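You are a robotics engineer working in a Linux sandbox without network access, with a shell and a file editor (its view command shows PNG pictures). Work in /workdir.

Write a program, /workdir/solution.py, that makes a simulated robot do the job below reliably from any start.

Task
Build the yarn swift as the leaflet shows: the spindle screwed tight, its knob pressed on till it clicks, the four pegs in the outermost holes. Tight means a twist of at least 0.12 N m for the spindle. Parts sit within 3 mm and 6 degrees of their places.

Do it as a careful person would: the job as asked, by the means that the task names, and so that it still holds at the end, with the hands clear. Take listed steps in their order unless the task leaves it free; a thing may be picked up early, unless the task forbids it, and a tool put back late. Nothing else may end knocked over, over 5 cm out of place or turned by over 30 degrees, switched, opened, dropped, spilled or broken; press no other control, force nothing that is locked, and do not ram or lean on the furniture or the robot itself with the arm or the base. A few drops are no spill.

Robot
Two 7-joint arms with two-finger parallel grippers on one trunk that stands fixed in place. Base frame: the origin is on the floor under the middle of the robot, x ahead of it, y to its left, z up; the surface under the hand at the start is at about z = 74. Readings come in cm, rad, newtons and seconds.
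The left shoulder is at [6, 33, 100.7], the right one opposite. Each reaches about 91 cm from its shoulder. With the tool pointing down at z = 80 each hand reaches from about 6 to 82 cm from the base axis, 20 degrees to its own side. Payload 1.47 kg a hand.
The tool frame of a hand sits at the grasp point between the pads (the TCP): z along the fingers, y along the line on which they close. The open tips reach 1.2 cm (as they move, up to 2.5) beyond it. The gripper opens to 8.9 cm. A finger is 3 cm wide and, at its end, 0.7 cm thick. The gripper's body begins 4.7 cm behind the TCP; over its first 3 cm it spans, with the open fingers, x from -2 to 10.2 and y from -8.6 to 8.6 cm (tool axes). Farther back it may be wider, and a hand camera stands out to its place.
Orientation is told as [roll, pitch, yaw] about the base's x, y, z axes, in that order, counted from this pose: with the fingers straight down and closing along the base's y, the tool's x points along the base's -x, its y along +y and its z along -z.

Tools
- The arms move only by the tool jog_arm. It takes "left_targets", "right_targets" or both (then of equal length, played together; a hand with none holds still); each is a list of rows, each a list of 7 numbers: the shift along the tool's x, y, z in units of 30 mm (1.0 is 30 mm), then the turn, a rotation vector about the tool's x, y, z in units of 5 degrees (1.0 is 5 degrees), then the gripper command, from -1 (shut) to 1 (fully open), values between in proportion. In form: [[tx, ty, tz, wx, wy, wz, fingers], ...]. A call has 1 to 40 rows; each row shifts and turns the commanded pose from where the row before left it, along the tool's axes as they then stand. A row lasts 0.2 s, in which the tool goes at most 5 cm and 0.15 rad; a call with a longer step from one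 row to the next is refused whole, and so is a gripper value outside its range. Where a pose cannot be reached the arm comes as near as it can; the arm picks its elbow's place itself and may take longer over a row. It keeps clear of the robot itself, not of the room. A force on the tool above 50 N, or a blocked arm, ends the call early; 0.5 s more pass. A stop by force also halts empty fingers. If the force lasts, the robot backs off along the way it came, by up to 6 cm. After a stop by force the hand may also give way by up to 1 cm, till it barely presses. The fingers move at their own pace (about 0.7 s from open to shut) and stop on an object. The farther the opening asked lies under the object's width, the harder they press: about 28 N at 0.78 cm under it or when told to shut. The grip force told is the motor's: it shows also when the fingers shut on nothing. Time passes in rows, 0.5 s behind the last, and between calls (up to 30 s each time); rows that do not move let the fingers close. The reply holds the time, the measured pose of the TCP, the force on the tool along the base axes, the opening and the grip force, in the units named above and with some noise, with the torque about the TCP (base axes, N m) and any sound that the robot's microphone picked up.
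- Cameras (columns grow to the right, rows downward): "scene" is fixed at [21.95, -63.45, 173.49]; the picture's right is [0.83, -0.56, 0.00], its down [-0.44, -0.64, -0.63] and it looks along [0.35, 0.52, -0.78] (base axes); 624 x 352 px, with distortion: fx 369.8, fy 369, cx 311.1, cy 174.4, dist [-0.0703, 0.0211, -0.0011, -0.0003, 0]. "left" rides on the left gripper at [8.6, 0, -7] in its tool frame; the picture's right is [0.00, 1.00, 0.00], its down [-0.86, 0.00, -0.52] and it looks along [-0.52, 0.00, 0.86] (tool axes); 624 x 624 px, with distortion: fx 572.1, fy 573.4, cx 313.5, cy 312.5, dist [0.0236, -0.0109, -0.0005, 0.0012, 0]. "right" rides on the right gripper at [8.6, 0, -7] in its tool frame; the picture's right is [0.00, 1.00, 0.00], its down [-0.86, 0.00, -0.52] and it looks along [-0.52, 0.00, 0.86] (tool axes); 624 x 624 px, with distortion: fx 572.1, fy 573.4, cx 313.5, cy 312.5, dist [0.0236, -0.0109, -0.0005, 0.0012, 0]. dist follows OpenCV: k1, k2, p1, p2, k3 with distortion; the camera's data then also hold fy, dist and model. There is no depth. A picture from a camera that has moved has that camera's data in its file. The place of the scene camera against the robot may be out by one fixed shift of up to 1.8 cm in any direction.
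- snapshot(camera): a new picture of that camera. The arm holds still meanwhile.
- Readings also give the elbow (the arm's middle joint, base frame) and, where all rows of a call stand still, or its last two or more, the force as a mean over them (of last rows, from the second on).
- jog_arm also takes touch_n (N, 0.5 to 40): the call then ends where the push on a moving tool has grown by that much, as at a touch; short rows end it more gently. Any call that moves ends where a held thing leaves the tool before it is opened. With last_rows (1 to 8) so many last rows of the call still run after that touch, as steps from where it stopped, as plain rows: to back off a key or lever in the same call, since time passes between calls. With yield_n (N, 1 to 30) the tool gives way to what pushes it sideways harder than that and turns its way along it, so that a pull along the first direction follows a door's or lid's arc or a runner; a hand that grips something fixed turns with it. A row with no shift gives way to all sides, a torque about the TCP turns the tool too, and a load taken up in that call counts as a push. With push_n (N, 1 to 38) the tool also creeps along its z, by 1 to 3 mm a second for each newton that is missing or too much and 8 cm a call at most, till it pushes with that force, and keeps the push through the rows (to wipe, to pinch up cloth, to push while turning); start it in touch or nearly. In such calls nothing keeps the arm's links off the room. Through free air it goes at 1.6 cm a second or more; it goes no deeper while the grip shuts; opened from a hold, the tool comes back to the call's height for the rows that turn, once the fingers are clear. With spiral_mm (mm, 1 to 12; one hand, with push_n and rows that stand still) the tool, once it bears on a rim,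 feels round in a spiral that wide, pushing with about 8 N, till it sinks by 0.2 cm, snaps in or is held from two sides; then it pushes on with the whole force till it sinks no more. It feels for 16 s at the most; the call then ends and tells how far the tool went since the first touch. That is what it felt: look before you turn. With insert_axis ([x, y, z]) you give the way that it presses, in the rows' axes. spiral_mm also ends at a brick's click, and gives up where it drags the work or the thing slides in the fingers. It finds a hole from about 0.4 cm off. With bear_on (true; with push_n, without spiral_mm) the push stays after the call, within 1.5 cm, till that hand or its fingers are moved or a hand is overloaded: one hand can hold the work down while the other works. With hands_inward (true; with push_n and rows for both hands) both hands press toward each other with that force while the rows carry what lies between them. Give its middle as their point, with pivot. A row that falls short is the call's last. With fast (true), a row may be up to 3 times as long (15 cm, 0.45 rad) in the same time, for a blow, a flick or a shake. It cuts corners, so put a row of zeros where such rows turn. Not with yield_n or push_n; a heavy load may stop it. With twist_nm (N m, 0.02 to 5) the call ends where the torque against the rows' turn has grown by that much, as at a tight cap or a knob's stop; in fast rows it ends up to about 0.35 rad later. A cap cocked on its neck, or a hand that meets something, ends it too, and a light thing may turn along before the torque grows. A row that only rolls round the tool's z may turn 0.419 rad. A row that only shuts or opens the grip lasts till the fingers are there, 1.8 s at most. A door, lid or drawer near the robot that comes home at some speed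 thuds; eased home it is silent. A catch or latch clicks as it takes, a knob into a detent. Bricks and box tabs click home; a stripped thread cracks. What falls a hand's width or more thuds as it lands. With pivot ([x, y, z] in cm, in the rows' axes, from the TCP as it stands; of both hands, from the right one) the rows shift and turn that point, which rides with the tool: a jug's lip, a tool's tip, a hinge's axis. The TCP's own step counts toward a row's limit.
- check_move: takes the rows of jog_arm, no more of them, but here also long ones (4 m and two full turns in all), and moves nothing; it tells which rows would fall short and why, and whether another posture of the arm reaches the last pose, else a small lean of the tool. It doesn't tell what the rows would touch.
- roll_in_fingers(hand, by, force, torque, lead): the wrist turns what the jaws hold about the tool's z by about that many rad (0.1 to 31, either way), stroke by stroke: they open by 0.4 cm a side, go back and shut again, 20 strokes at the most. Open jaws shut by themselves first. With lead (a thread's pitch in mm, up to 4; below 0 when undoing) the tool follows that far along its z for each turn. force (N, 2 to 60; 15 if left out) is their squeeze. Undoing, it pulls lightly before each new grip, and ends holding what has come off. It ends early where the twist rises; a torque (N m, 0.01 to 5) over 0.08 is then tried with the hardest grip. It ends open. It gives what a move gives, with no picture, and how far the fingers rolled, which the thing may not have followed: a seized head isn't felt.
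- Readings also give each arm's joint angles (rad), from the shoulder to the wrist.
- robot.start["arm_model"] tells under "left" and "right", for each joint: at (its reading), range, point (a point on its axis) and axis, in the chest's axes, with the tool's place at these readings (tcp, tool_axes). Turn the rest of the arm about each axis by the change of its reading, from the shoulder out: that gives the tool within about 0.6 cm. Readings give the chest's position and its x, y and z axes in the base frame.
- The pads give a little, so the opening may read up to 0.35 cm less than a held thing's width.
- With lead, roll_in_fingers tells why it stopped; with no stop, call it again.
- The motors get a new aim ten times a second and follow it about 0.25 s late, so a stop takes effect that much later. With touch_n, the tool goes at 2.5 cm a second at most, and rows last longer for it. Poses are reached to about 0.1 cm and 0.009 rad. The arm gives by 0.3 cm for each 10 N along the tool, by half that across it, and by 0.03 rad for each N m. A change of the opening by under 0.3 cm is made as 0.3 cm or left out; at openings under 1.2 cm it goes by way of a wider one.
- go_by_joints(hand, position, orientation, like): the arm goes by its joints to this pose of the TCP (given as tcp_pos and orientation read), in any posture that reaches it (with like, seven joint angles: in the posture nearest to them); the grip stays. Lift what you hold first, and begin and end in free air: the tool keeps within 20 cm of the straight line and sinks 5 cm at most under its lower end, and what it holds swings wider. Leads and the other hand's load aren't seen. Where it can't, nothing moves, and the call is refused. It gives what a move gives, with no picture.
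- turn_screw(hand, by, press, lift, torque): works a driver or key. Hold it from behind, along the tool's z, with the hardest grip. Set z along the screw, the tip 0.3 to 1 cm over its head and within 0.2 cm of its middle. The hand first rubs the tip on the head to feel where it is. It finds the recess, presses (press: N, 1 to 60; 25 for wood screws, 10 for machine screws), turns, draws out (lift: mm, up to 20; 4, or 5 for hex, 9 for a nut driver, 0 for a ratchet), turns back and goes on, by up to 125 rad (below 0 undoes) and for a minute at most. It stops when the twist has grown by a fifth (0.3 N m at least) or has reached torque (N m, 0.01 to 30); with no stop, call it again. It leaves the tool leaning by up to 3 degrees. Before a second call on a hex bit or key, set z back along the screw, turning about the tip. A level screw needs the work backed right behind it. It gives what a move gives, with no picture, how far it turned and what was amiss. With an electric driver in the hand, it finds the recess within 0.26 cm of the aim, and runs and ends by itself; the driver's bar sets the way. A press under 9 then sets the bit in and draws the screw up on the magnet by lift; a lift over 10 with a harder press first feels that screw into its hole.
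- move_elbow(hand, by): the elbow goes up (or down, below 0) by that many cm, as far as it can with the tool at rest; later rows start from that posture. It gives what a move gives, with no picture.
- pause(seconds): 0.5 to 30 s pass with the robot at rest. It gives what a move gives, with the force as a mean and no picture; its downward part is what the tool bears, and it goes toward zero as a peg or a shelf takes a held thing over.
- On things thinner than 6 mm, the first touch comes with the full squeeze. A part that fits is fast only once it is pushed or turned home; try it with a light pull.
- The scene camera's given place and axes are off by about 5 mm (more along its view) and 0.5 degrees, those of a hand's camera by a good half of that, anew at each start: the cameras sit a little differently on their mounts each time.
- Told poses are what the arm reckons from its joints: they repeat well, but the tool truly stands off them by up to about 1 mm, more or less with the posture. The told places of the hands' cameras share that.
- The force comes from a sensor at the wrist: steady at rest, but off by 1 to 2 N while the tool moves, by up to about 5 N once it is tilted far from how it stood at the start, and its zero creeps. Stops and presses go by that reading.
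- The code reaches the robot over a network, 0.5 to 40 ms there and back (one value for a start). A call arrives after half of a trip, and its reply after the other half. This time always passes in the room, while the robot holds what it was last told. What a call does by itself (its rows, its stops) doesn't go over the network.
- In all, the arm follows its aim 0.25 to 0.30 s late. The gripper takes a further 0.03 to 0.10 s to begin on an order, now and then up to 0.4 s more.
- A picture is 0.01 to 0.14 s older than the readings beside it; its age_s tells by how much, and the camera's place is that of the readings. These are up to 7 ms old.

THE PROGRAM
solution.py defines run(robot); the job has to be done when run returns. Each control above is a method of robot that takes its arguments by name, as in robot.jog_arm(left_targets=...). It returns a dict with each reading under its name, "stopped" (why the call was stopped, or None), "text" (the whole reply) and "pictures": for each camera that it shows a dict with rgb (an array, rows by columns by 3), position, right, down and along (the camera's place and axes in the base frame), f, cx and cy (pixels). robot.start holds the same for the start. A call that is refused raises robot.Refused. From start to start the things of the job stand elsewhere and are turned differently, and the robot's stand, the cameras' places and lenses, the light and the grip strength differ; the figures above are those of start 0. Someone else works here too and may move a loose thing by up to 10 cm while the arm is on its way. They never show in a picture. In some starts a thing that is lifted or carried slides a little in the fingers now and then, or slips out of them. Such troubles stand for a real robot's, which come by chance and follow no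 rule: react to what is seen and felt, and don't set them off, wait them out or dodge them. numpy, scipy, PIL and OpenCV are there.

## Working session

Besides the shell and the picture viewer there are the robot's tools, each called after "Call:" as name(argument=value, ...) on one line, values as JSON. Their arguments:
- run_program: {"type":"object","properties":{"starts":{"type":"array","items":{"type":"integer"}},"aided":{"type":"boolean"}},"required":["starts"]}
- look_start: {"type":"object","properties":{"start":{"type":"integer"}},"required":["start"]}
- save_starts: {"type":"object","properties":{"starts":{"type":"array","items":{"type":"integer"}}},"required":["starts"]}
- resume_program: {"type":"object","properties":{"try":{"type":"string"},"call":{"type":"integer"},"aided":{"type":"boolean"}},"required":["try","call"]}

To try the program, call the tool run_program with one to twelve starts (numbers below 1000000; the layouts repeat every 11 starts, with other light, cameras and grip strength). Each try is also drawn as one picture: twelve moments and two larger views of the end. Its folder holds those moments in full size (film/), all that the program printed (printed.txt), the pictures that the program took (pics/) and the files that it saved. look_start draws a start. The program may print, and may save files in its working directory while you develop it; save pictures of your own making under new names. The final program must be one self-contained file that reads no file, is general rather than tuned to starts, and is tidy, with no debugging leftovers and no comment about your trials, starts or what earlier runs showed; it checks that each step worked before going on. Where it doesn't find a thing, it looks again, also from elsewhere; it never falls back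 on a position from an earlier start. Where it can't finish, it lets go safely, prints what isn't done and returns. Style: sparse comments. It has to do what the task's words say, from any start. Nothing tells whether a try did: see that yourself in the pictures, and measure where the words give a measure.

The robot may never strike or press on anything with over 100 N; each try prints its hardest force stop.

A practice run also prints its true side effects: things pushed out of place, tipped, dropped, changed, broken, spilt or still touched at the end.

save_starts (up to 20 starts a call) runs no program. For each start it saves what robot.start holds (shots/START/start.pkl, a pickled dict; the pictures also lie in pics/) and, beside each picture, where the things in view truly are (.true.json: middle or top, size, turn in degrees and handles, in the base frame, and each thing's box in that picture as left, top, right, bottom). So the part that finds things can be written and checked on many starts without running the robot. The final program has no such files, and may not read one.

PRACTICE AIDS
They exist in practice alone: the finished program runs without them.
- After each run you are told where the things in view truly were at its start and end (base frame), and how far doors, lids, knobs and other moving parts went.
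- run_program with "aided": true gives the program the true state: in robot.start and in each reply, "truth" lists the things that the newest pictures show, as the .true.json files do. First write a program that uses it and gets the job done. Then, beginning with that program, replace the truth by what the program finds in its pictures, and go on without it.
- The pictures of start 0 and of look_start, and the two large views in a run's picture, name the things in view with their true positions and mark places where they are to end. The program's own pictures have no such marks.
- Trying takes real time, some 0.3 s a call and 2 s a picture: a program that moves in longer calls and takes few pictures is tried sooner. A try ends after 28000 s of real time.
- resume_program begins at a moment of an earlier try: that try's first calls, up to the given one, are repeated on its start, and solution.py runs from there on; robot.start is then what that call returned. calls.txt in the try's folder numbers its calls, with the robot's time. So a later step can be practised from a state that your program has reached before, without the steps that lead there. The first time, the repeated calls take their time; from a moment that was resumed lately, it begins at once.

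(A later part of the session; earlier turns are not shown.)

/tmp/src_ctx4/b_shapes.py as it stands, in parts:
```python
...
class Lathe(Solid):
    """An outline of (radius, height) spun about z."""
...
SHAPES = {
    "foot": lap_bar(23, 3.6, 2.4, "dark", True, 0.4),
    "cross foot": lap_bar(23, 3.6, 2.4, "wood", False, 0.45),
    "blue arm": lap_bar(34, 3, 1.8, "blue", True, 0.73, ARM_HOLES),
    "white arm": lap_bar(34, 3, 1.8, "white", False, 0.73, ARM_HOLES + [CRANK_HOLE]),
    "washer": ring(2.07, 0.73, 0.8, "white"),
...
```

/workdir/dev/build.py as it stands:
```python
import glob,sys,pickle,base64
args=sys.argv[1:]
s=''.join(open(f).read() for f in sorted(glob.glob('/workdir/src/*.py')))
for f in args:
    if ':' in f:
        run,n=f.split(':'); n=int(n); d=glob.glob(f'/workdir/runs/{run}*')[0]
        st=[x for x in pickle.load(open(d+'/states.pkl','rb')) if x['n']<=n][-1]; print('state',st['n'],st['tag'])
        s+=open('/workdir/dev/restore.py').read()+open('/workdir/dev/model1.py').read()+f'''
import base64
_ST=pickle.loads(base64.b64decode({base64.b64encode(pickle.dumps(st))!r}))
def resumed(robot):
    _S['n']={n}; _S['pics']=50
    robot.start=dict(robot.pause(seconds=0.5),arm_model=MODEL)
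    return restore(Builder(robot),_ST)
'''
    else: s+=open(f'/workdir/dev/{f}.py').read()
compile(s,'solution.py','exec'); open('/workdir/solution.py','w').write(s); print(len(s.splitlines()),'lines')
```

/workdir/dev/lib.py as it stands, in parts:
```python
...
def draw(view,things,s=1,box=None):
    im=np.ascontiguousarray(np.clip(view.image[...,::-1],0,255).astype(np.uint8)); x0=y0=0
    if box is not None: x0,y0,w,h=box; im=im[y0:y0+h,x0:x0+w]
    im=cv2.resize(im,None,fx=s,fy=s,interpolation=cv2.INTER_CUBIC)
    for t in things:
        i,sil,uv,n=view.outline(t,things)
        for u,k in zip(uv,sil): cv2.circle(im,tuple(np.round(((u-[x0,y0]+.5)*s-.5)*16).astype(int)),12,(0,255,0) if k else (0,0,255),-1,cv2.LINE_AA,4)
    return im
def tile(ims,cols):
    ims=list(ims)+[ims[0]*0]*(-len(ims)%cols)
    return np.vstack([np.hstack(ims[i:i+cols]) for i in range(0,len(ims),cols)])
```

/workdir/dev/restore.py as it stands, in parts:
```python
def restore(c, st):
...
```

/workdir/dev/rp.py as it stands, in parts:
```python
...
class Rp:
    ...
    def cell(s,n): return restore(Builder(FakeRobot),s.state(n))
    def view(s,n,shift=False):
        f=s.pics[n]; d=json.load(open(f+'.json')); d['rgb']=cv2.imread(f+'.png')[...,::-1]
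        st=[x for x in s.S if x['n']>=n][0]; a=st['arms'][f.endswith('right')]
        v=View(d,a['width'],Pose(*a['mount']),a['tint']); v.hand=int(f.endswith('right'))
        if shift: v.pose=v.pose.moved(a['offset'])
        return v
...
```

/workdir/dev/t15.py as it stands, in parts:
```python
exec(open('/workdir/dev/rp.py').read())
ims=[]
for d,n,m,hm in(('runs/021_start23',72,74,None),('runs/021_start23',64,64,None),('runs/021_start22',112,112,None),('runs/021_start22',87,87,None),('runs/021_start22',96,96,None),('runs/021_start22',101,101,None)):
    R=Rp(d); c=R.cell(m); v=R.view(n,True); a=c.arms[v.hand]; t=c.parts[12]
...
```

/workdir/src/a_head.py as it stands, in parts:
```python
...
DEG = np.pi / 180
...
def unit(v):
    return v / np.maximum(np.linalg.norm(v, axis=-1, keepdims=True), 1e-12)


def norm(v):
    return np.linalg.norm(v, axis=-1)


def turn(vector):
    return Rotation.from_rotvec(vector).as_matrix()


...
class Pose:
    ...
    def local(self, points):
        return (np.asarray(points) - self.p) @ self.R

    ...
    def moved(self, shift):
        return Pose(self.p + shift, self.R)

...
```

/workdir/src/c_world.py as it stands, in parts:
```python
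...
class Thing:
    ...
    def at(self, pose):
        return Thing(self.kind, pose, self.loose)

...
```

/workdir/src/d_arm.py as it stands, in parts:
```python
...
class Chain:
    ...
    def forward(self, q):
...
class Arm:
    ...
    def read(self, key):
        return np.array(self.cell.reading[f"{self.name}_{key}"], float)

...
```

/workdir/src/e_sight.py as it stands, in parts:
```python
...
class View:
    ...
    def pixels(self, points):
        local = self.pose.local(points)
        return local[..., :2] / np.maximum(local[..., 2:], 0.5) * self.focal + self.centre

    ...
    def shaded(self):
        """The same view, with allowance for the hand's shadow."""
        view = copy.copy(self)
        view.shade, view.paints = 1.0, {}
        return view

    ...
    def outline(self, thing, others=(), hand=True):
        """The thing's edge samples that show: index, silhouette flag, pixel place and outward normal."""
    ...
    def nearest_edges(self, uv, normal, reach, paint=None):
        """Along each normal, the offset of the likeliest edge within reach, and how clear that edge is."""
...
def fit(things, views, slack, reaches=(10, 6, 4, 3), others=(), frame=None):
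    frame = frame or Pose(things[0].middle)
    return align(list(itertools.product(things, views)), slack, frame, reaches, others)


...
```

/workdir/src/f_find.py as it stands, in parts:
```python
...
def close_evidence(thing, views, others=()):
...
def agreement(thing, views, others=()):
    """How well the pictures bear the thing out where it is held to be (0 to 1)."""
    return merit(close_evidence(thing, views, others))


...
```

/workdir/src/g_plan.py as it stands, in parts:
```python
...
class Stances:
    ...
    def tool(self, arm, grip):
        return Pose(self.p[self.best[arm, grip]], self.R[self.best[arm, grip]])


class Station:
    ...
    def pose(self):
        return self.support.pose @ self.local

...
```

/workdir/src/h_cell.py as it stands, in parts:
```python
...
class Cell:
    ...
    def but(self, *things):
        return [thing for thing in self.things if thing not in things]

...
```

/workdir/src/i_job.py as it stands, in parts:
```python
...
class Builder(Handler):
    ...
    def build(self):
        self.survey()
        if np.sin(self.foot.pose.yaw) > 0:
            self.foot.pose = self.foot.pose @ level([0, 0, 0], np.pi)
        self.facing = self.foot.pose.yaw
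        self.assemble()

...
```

```bash
cd /workdir
cat > dev/t16.py <<'E'
exec(open('/workdir/dev/rp.py').read())
c=Builder(FakeRobot); a=c.arms[1]
q=np.array([[0.94,0.37,0.52,1.97,-0.77,1.62,2.59]]); p,R,pts,ax=a.chain.forward(q); print(p,pts[0]); t=Pose(p[0],R[0])
print('hand',[(z,t([0,0,z]),norm((t([0,0,z])-[6,33,0])[:2]).round(1)) for z in(-15,-25)], 'cam',t([9,0,-8]), norm((pts[0]-[6,33,0])[:,:2]))
# per-feature offsets of lathe shapes
import collections
acc=collections.defaultdict(list)
for d in('runs/021_start22','runs/021_start23','runs/023_start18'):
    R=Rp(d); last=0
    for st in R.S:
        if st['tag']!='inspect': continue
        ns=sorted(n for n in R.pics if last<n<=st['n'] and n>39)[-2:]; last=st['n']
        if len(ns)==2 and ns[1]-ns[0]>2: ns=ns[1:]
        if not ns: continue
        c=restore(Builder(FakeRobot),st); vs=[R.view(n,True).shaded() for n in ns]
        for t in c.things:
            if t.kind not in sys.argv[1:]: continue
            for v in vs:
                u=t.at(t.pose); a=c.arms[v.hand]
                if a.held is t: u.pose=v.tool.moved(a.offset)@a.hold
                elif t in [x.held for x in c.arms]: continue
                D=norm(u.middle-v.pose.p); others=c.but(t,a.held)
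                if D>24 or len(v.outline(u,others)[0])<60: continue
                fit([u],[v],[.1,.1,.1,.02,.02,.02],(6,4,3),others)
                if agreement(u,[v],others)<.45: continue
                index,rim,uv,normal=v.outline(u,others); off,clear=v.nearest_edges(uv,normal,5)
                P=u.shape.points[index]; depth=v.pose.local(u.pose(P))[:,2]; n3=unit(u.shape.one[index]+u.shape.other[index])
                for k in np.flatnonzero((clear>.3)&rim):
                    r=np.hypot(*P[k,:2]); corner=abs(u.shape.tangents[index[k]][2])<1e-6
                    ax=unit(v.pixels(u.pose(P[k]+[0,0,.02]))-uv[k])@normal[k]
                    key=(t.kind,'c' if corner else 's',round(r,2) if corner else round(r,1),round(P[k,2],2) if corner else round(P[k,2]),'ax' if abs(ax)>.7 else 'rad')
                    acc[key].append(off[k]*depth[k]/v.focal[0])
for k in sorted(acc,key=lambda k:(k[0],k[3],k[2])):
    x=np.array(acc[k])
    if len(x)>25: print(k,len(x),f'{np.median(x):+.3f} iqr {np.subtract(*np.percentile(x,[75,25])):.3f}')
E
OMP_NUM_THREADS=1 python3 dev/t16.py spindle knob "crank pin" "crank grip" peg washer "hub disc"
```

```text
[[26.78  2.43 89.25]] [[  6.   -33.   100.71]
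 [  6.   -33.   100.71]
 [ 12.24 -24.44 128.02]
 [ 12.65 -19.47 126.38]
 [ 13.96  11.44 109.77]
 [ 13.96  11.44 109.77]
 [ 19.05  11.27  98.56]]
hand [(-15, array([19.04, 11.28, 98.57]), np.float64(25.3)), (-25, array([ 13.88,  17.18, 104.78]), np.float64(17.7))] cam [ 26.6    3.18 101.27] [66.   66.   57.78 52.89 22.98 22.98 25.35]
pics 145 59
('crank grip', 'c', np.float64(0.8), np.float64(0.0), 'ax') 50 +0.004 iqr 0.030
('crank grip', 'c', np.float64(1.05), np.float64(0.8), 'rad') 71 +0.001 iqr 0.030
('crank grip', 's', np.float64(1.0), 1, 'rad') 96 -0.005 iqr 0.022
('crank grip', 's', np.float64(1.0), 2, 'rad') 105 +0.000 iqr 0.015
('crank grip', 'c', np.float64(1.05), np.float64(2.8), 'rad') 74 +0.001 iqr 0.018
('crank grip', 's', np.float64(0.5), 3, 'rad') 28 +0.022 iqr 0.018
('crank grip', 's', np.float64(0.9), 3, 'rad') 30 +0.003 iqr 0.018
('crank grip', 's', np.float64(1.0), 3, 'rad') 50 +0.003 iqr 0.014
('crank grip', 'c', np.float64(0.46), np.float64(3.6), 'ax') 62 -0.020 iqr 0.024
('crank grip', 'c', np.float64(0.46), np.float64(3.6), 'rad') 45 -0.004 iqr 0.025
('crank grip', 'c', np.float64(0.8), np.float64(3.6), 'ax') 129 +0.010 iqr 0.027
('crank pin', 'c', np.float64(0.9), np.float64(1.5), 'ax') 83 +0.003 iqr 0.075
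('crank pin', 'c', np.float64(0.9), np.float64(1.5), 'rad') 67 -0.001 iqr 0.058
('crank pin', 's', np.float64(0.4), 2, 'rad') 35 -0.006 iqr 0.030
('crank pin', 's', np.float64(0.9), 2, 'rad') 65 -0.005 iqr 0.020
('crank pin', 'c', np.float64(0.9), np.float64(2.1), 'ax') 41 +0.042 iqr 0.029
('crank pin', 'c', np.float64(0.9), np.float64(2.1), 'rad') 66 +0.010 iqr 0.037
('crank pin', 's', np.float64(0.4), 3, 'rad') 84 -0.003 iqr 0.027
('crank pin', 's', np.float64(0.4), 4, 'rad') 67 -0.001 iqr 0.026
('crank pin', 's', np.float64(0.4), 5, 'rad') 81 +0.000 iqr 0.021
('crank pin', 's', np.float64(0.4), 6, 'rad') 54 -0.002 iqr 0.016
('crank pin', 'c', np.float64(0.4), np.float64(6.05), 'rad') 35 -0.006 iqr 0.017
('hub disc', 's', np.float64(0.7), 0, 'rad') 36 +0.006 iqr 0.024
('hub disc', 'c', np.float64(0.73), np.float64(0.0), 'ax') 29 -0.069 iqr 0.051
('hub disc', 'c', np.float64(0.73), np.float64(0.0), 'rad') 29 -0.036 iqr 0.070
('hub disc', 'c', np.float64(1.7), np.float64(0.0), 'rad') 168 -0.012 iqr 0.034
('hub disc', 'c', np.float64(1.7), np.float64(0.0), 'ax') 180 -0.007 iqr 0.034
('hub disc', 's', np.float64(1.7), 0, 'rad') 137 -0.008 iqr 0.026
('hub disc', 'c', np.float64(0.73), np.float64(0.8), 'rad') 60 -0.012 iqr 0.043
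('hub disc', 'c', np.float64(0.73), np.float64(0.8), 'ax') 73 -0.012 iqr 0.018
('hub disc', 'c', np.float64(1.7), np.float64(0.8), 'ax') 157 -0.022 iqr 0.049
('hub disc', 'c', np.float64(1.7), np.float64(0.8), 'rad') 177 -0.014 iqr 0.033
('hub disc', 's', np.float64(0.7), 1, 'rad') 47 -0.002 iqr 0.039
('hub disc', 's', np.float64(1.7), 1, 'rad') 66 -0.001 iqr 0.015
('knob', 'c', np.float64(0.48), np.float64(0.0), 'ax') 45 -0.009 iqr 0.038
('knob', 'c', np.float64(1.07), np.float64(-0.0), 'ax') 464 -0.016 iqr 0.032
('knob', 's', np.float64(1.1), 0, 'rad') 38 -0.027 iqr 0.044
('knob', 's', np.float64(1.2), 0, 'rad') 77 -0.032 iqr 0.048
('knob', 's', np.float64(1.2), 0, 'ax') 46 -0.010 iqr 0.045
('knob', 's', np.float64(1.3), 0, 'rad') 140 -0.012 iqr 0.045
('knob', 's', np.float64(1.3), 0, 'ax') 28 +0.003 iqr 0.042
('knob', 'c', np.float64(1.26), np.float64(0.29), 'rad') 80 -0.022 iqr 0.039
('knob', 'c', np.float64(1.26), np.float64(0.29), 'ax') 161 -0.020 iqr 0.047
('knob', 'c', np.float64(1.37), np.float64(0.63), 'rad') 162 -0.022 iqr 0.028
('knob', 'c', np.float64(1.37), np.float64(0.63), 'ax') 35 -0.004 iqr 0.047
('knob', 'c', np.float64(1.4), np.float64(0.98), 'rad') 146 -0.011 iqr 0.023
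('knob', 's', np.float64(1.3), 1, 'rad') 215 -0.009 iqr 0.033
('knob', 's', np.float64(1.3), 1, 'ax') 34 +0.006 iqr 0.016
('knob', 's', np.float64(1.4), 1, 'rad') 442 -0.009 iqr 0.028
('knob', 'c', np.float64(1.33), np.float64(1.33), 'rad') 145 -0.010 iqr 0.019
('knob', 'c', np.float64(1.33), np.float64(1.33), 'ax') 46 -0.000 iqr 0.014
('knob', 'c', np.float64(1.18), np.float64(1.65), 'rad') 60 -0.014 iqr 0.023
('knob', 'c', np.float64(1.18), np.float64(1.65), 'ax') 212 -0.007 iqr 0.018
('knob', 'c', np.float64(0.96), np.float64(1.92), 'ax') 183 -0.007 iqr 0.025
('knob', 's', np.float64(0.7), 2, 'ax') 50 -0.012 iqr 0.034
('knob', 's', np.float64(0.8), 2, 'ax') 49 -0.008 iqr 0.029
('knob', 's', np.float64(0.9), 2, 'ax') 50 -0.009 iqr 0.028
('knob', 's', np.float64(1.0), 2, 'rad') 29 -0.008 iqr 0.026
('knob', 's', np.float64(1.0), 2, 'ax') 39 -0.007 iqr 0.020
('knob', 's', np.float64(1.1), 2, 'rad') 56 -0.014 iqr 0.031
('knob', 's', np.float64(1.1), 2, 'ax') 76 -0.008 iqr 0.017
('knob', 's', np.float64(1.2), 2, 'rad') 69 -0.011 iqr 0.036
('knob', 'c', np.float64(0.68), np.float64(2.13), 'ax') 79 -0.016 iqr 0.030
('knob', 'c', np.float64(0.35), np.float64(2.26), 'ax') 54 -0.014 iqr 0.010
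('peg', 'c', np.float64(1.2), np.float64(1.5), 'rad') 293 -0.005 iqr 0.024
('peg', 'c', np.float64(1.2), np.float64(1.5), 'ax') 282 -0.009 iqr 0.035
('peg', 'c', np.float64(1.2), np.float64(1.9), 'rad') 371 +0.001 iqr 0.015
('peg', 'c', np.float64(1.2), np.float64(1.9), 'ax') 163 -0.003 iqr 0.033
('peg', 's', np.float64(1.2), 2, 'rad') 164 +0.004 iqr 0.015
('peg', 's', np.float64(0.7), 3, 'rad') 324 -0.009 iqr 0.042
('peg', 's', np.float64(0.7), 4, 'rad') 335 -0.004 iqr 0.025
('peg', 's', np.float64(0.7), 5, 'rad') 278 -0.002 iqr 0.026
('peg', 's', np.float64(0.7), 6, 'rad') 214 -0.001 iqr 0.014
('peg', 's', np.float64(0.7), 7, 'rad') 74 +0.001 iqr 0.011
('peg', 's', np.float64(0.9), 8, 'ax') 35 +0.012 iqr 0.007
('peg', 's', np.float64(1.0), 8, 'rad') 35 +0.005 iqr 0.013
('peg', 'c', np.float64(0.85), np.float64(8.07), 'ax') 31 +0.009 iqr 0.014
('peg', 'c', np.float64(0.97), np.float64(8.35), 'rad') 121 -0.006 iqr 0.023
('peg', 'c', np.float64(0.97), np.float64(8.35), 'ax') 165 -0.008 iqr 0.020
('peg', 'c', np.float64(1.0), np.float64(8.65), 'rad') 248 -0.008 iqr 0.019
('peg', 'c', np.float64(1.0), np.float64(8.65), 'ax') 202 -0.005 iqr 0.020
('peg', 'c', np.float64(0.94), np.float64(8.95), 'rad') 49 +0.001 iqr 0.010
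('peg', 'c', np.float64(0.94), np.float64(8.95), 'ax') 180 -0.008 iqr 0.012
('peg', 's', np.float64(0.9), 9, 'rad') 26 +0.004 iqr 0.009
('peg', 's', np.float64(1.0), 9, 'rad') 123 +0.004 iqr 0.013
('spindle', 'c', np.float64(0.3), np.float64(0.0), 'rad') 39 +0.005 iqr 0.081
('spindle', 'c', np.float64(0.3), np.float64(0.0), 'ax') 67 -0.050 iqr 0.093
('spindle', 's', np.float64(0.3), 0, 'rad') 82 +0.004 iqr 0.065
('spindle', 's', np.float64(0.3), 1, 'rad') 123 +0.005 iqr 0.093
('spindle', 's', np.float64(0.3), 2, 'rad') 37 -0.002 iqr 0.107
('spindle', 'c', np.float64(1.42), np.float64(2.0), 'ax') 108 +0.003 iqr 0.018
('spindle', 's', np.float64(1.5), 2, 'rad') 88 -0.003 iqr 0.033
('spindle', 'c', np.float64(1.5), np.float64(2.08), 'ax') 155 +0.004 iqr 0.015
('spindle', 'c', np.float64(1.5), np.float64(2.08), 'rad') 93 -0.006 iqr 0.024
('spindle', 's', np.float64(1.5), 3, 'rad') 145 +0.001 iqr 0.023
('spindle', 'c', np.float64(1.5), np.float64(3.22), 'rad') 90 -0.015 iqr 0.034
('spindle', 'c', np.float64(1.5), np.float64(3.22), 'ax') 62 -0.038 iqr 0.038
('spindle', 'c', np.float64(1.42), np.float64(3.3), 'ax') 48 -0.067 iqr 0.087
('spindle', 's', np.float64(0.7), 4, 'rad') 210 +0.006 iqr 0.032
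('spindle', 's', np.float64(0.7), 5, 'rad') 246 +0.005 iqr 0.013
('spindle', 's', np.float64(0.7), 6, 'rad') 255 +0.008 iqr 0.014
('spindle', 'c', np.float64(0.69), np.float64(6.55), 'rad') 67 +0.003 iqr 0.012
('spindle', 'c', np.float64(0.69), np.float64(6.55), 'ax') 32 +0.005 iqr 0.025
('spindle', 'c', np.float64(0.58), np.float64(6.7), 'ax') 53 -0.004 iqr 0.070
('spindle', 's', np.float64(0.4), 7, 'rad') 193 +0.003 iqr 0.015
('spindle', 'c', np.float64(0.45), np.float64(7.55), 'rad') 62 +0.007 iqr 0.021
('spindle', 'c', np.float64(0.45), np.float64(7.55), 'ax') 42 +0.044 iqr 0.048
('spindle', 'c', np.float64(0.35), np.float64(7.7), 'ax') 90 +0.002 iqr 0.031
('spindle', 's', np.float64(0.4), 8, 'rad') 27 +0.031 iqr 0.043
('washer', 's', np.float64(0.7), 0, 'rad') 41 +0.007 iqr 0.031
('washer', 'c', np.float64(0.73), np.float64(0.0), 'ax') 31 -0.066 iqr 0.028
('washer', 'c', np.float64(0.73), np.float64(0.0), 'rad') 34 -0.043 iqr 0.042
('washer', 'c', np.float64(2.07), np.float64(0.0), 'rad') 110 -0.004 iqr 0.015
('washer', 'c', np.float64(2.07), np.float64(0.0), 'ax') 101 -0.012 iqr 0.018
('washer', 's', np.float64(2.1), 0, 'rad') 83 +0.005 iqr 0.017
('washer', 'c', np.float64(0.73), np.float64(0.8), 'rad') 54 -0.012 iqr 0.031
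('washer', 'c', np.float64(0.73), np.float64(0.8), 'ax') 62 -0.053 iqr 0.050
('washer', 'c', np.float64(2.07), np.float64(0.8), 'ax') 150 -0.003 iqr 0.018
('washer', 'c', np.float64(2.07), np.float64(0.8), 'rad') 85 +0.006 iqr 0.017
('washer', 's', np.float64(0.7), 1, 'rad') 39 +0.001 iqr 0.048
('washer', 's', np.float64(2.1), 1, 'rad') 33 +0.015 iqr 0.019
```

```bash
cd /workdir && cat > dev/t17.py <<'E'
exec(open('/workdir/dev/rp.py').read())
NEW=Lathe([(0, 0), (0.27, 0), (0.37, 0.12), (0.37, 2.0), (1.42, 2.0), (1.5, 2.08), (1.5, 3.18), (1.4, 3.3), (0.7, 3.3),
                      (0.7, 6.55), (0.58, 6.7), (0.45, 6.7), (0.45, 7.6), (0.35, 7.7), (0, 7.7)], ["steel"] * 3 + ["wood"] * 12)
ims=[]
for d,n,m in(('runs/021_start23',72,74),('runs/021_start23',64,64),('runs/021_start22',112,112),('runs/021_start22',87,87)):
    R=Rp(d); c=R.cell(m); v=R.view(n,True); a=c.arms[v.hand]; t=c.parts[12]
    if a.held:
        if n==72:
            h=a.hold; a.hold=Pose(h.p-[-.24,0,-.65],turn(-Y*15*DEG)@h.R)
        t.pose=v.tool.moved(a.offset)@a.hold
    q=[]
    for shape in SHAPES['spindle'],NEW:
        u=Thing('spindle',t.pose,shape=shape); fit([u],[v.shaded()],[.15,.15,.15,.03,.03,.03],(8,5,3,3)); q.append(close_evidence(u,[v.shaded()]))
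    uv=v.pixels(t.middle); b=np.clip(uv-[130,130],0,624-260).astype(int)
    w=copy.copy(v); w.image=255*(v.image/255)**.55
    ims.append(draw(w,[u],3,(*b,260,260))); print(*q,u.middle-t.middle)
cv2.imwrite('v/a.png',tile(ims,2))
E
OMP_NUM_THREADS=1 python3 dev/t17.py
```

```text
[ 60.97 100.75  71.81  82.  ] [71.88 92.   65.36 73.  ] [ 0.02 -0.02  0.01]
[112.32 149.   124.05 131.  ] [127.16 149.   120.93 124.  ] [-0.   -0.01 -0.01]
[115.34 172.    81.62 127.  ] [120.98 176.    81.02 128.  ] [-0.    0.05  0.05]
[105.13 141.   108.49 133.  ] [122.54 143.   103.47 128.  ] [-0.02  0.02 -0.02]
```

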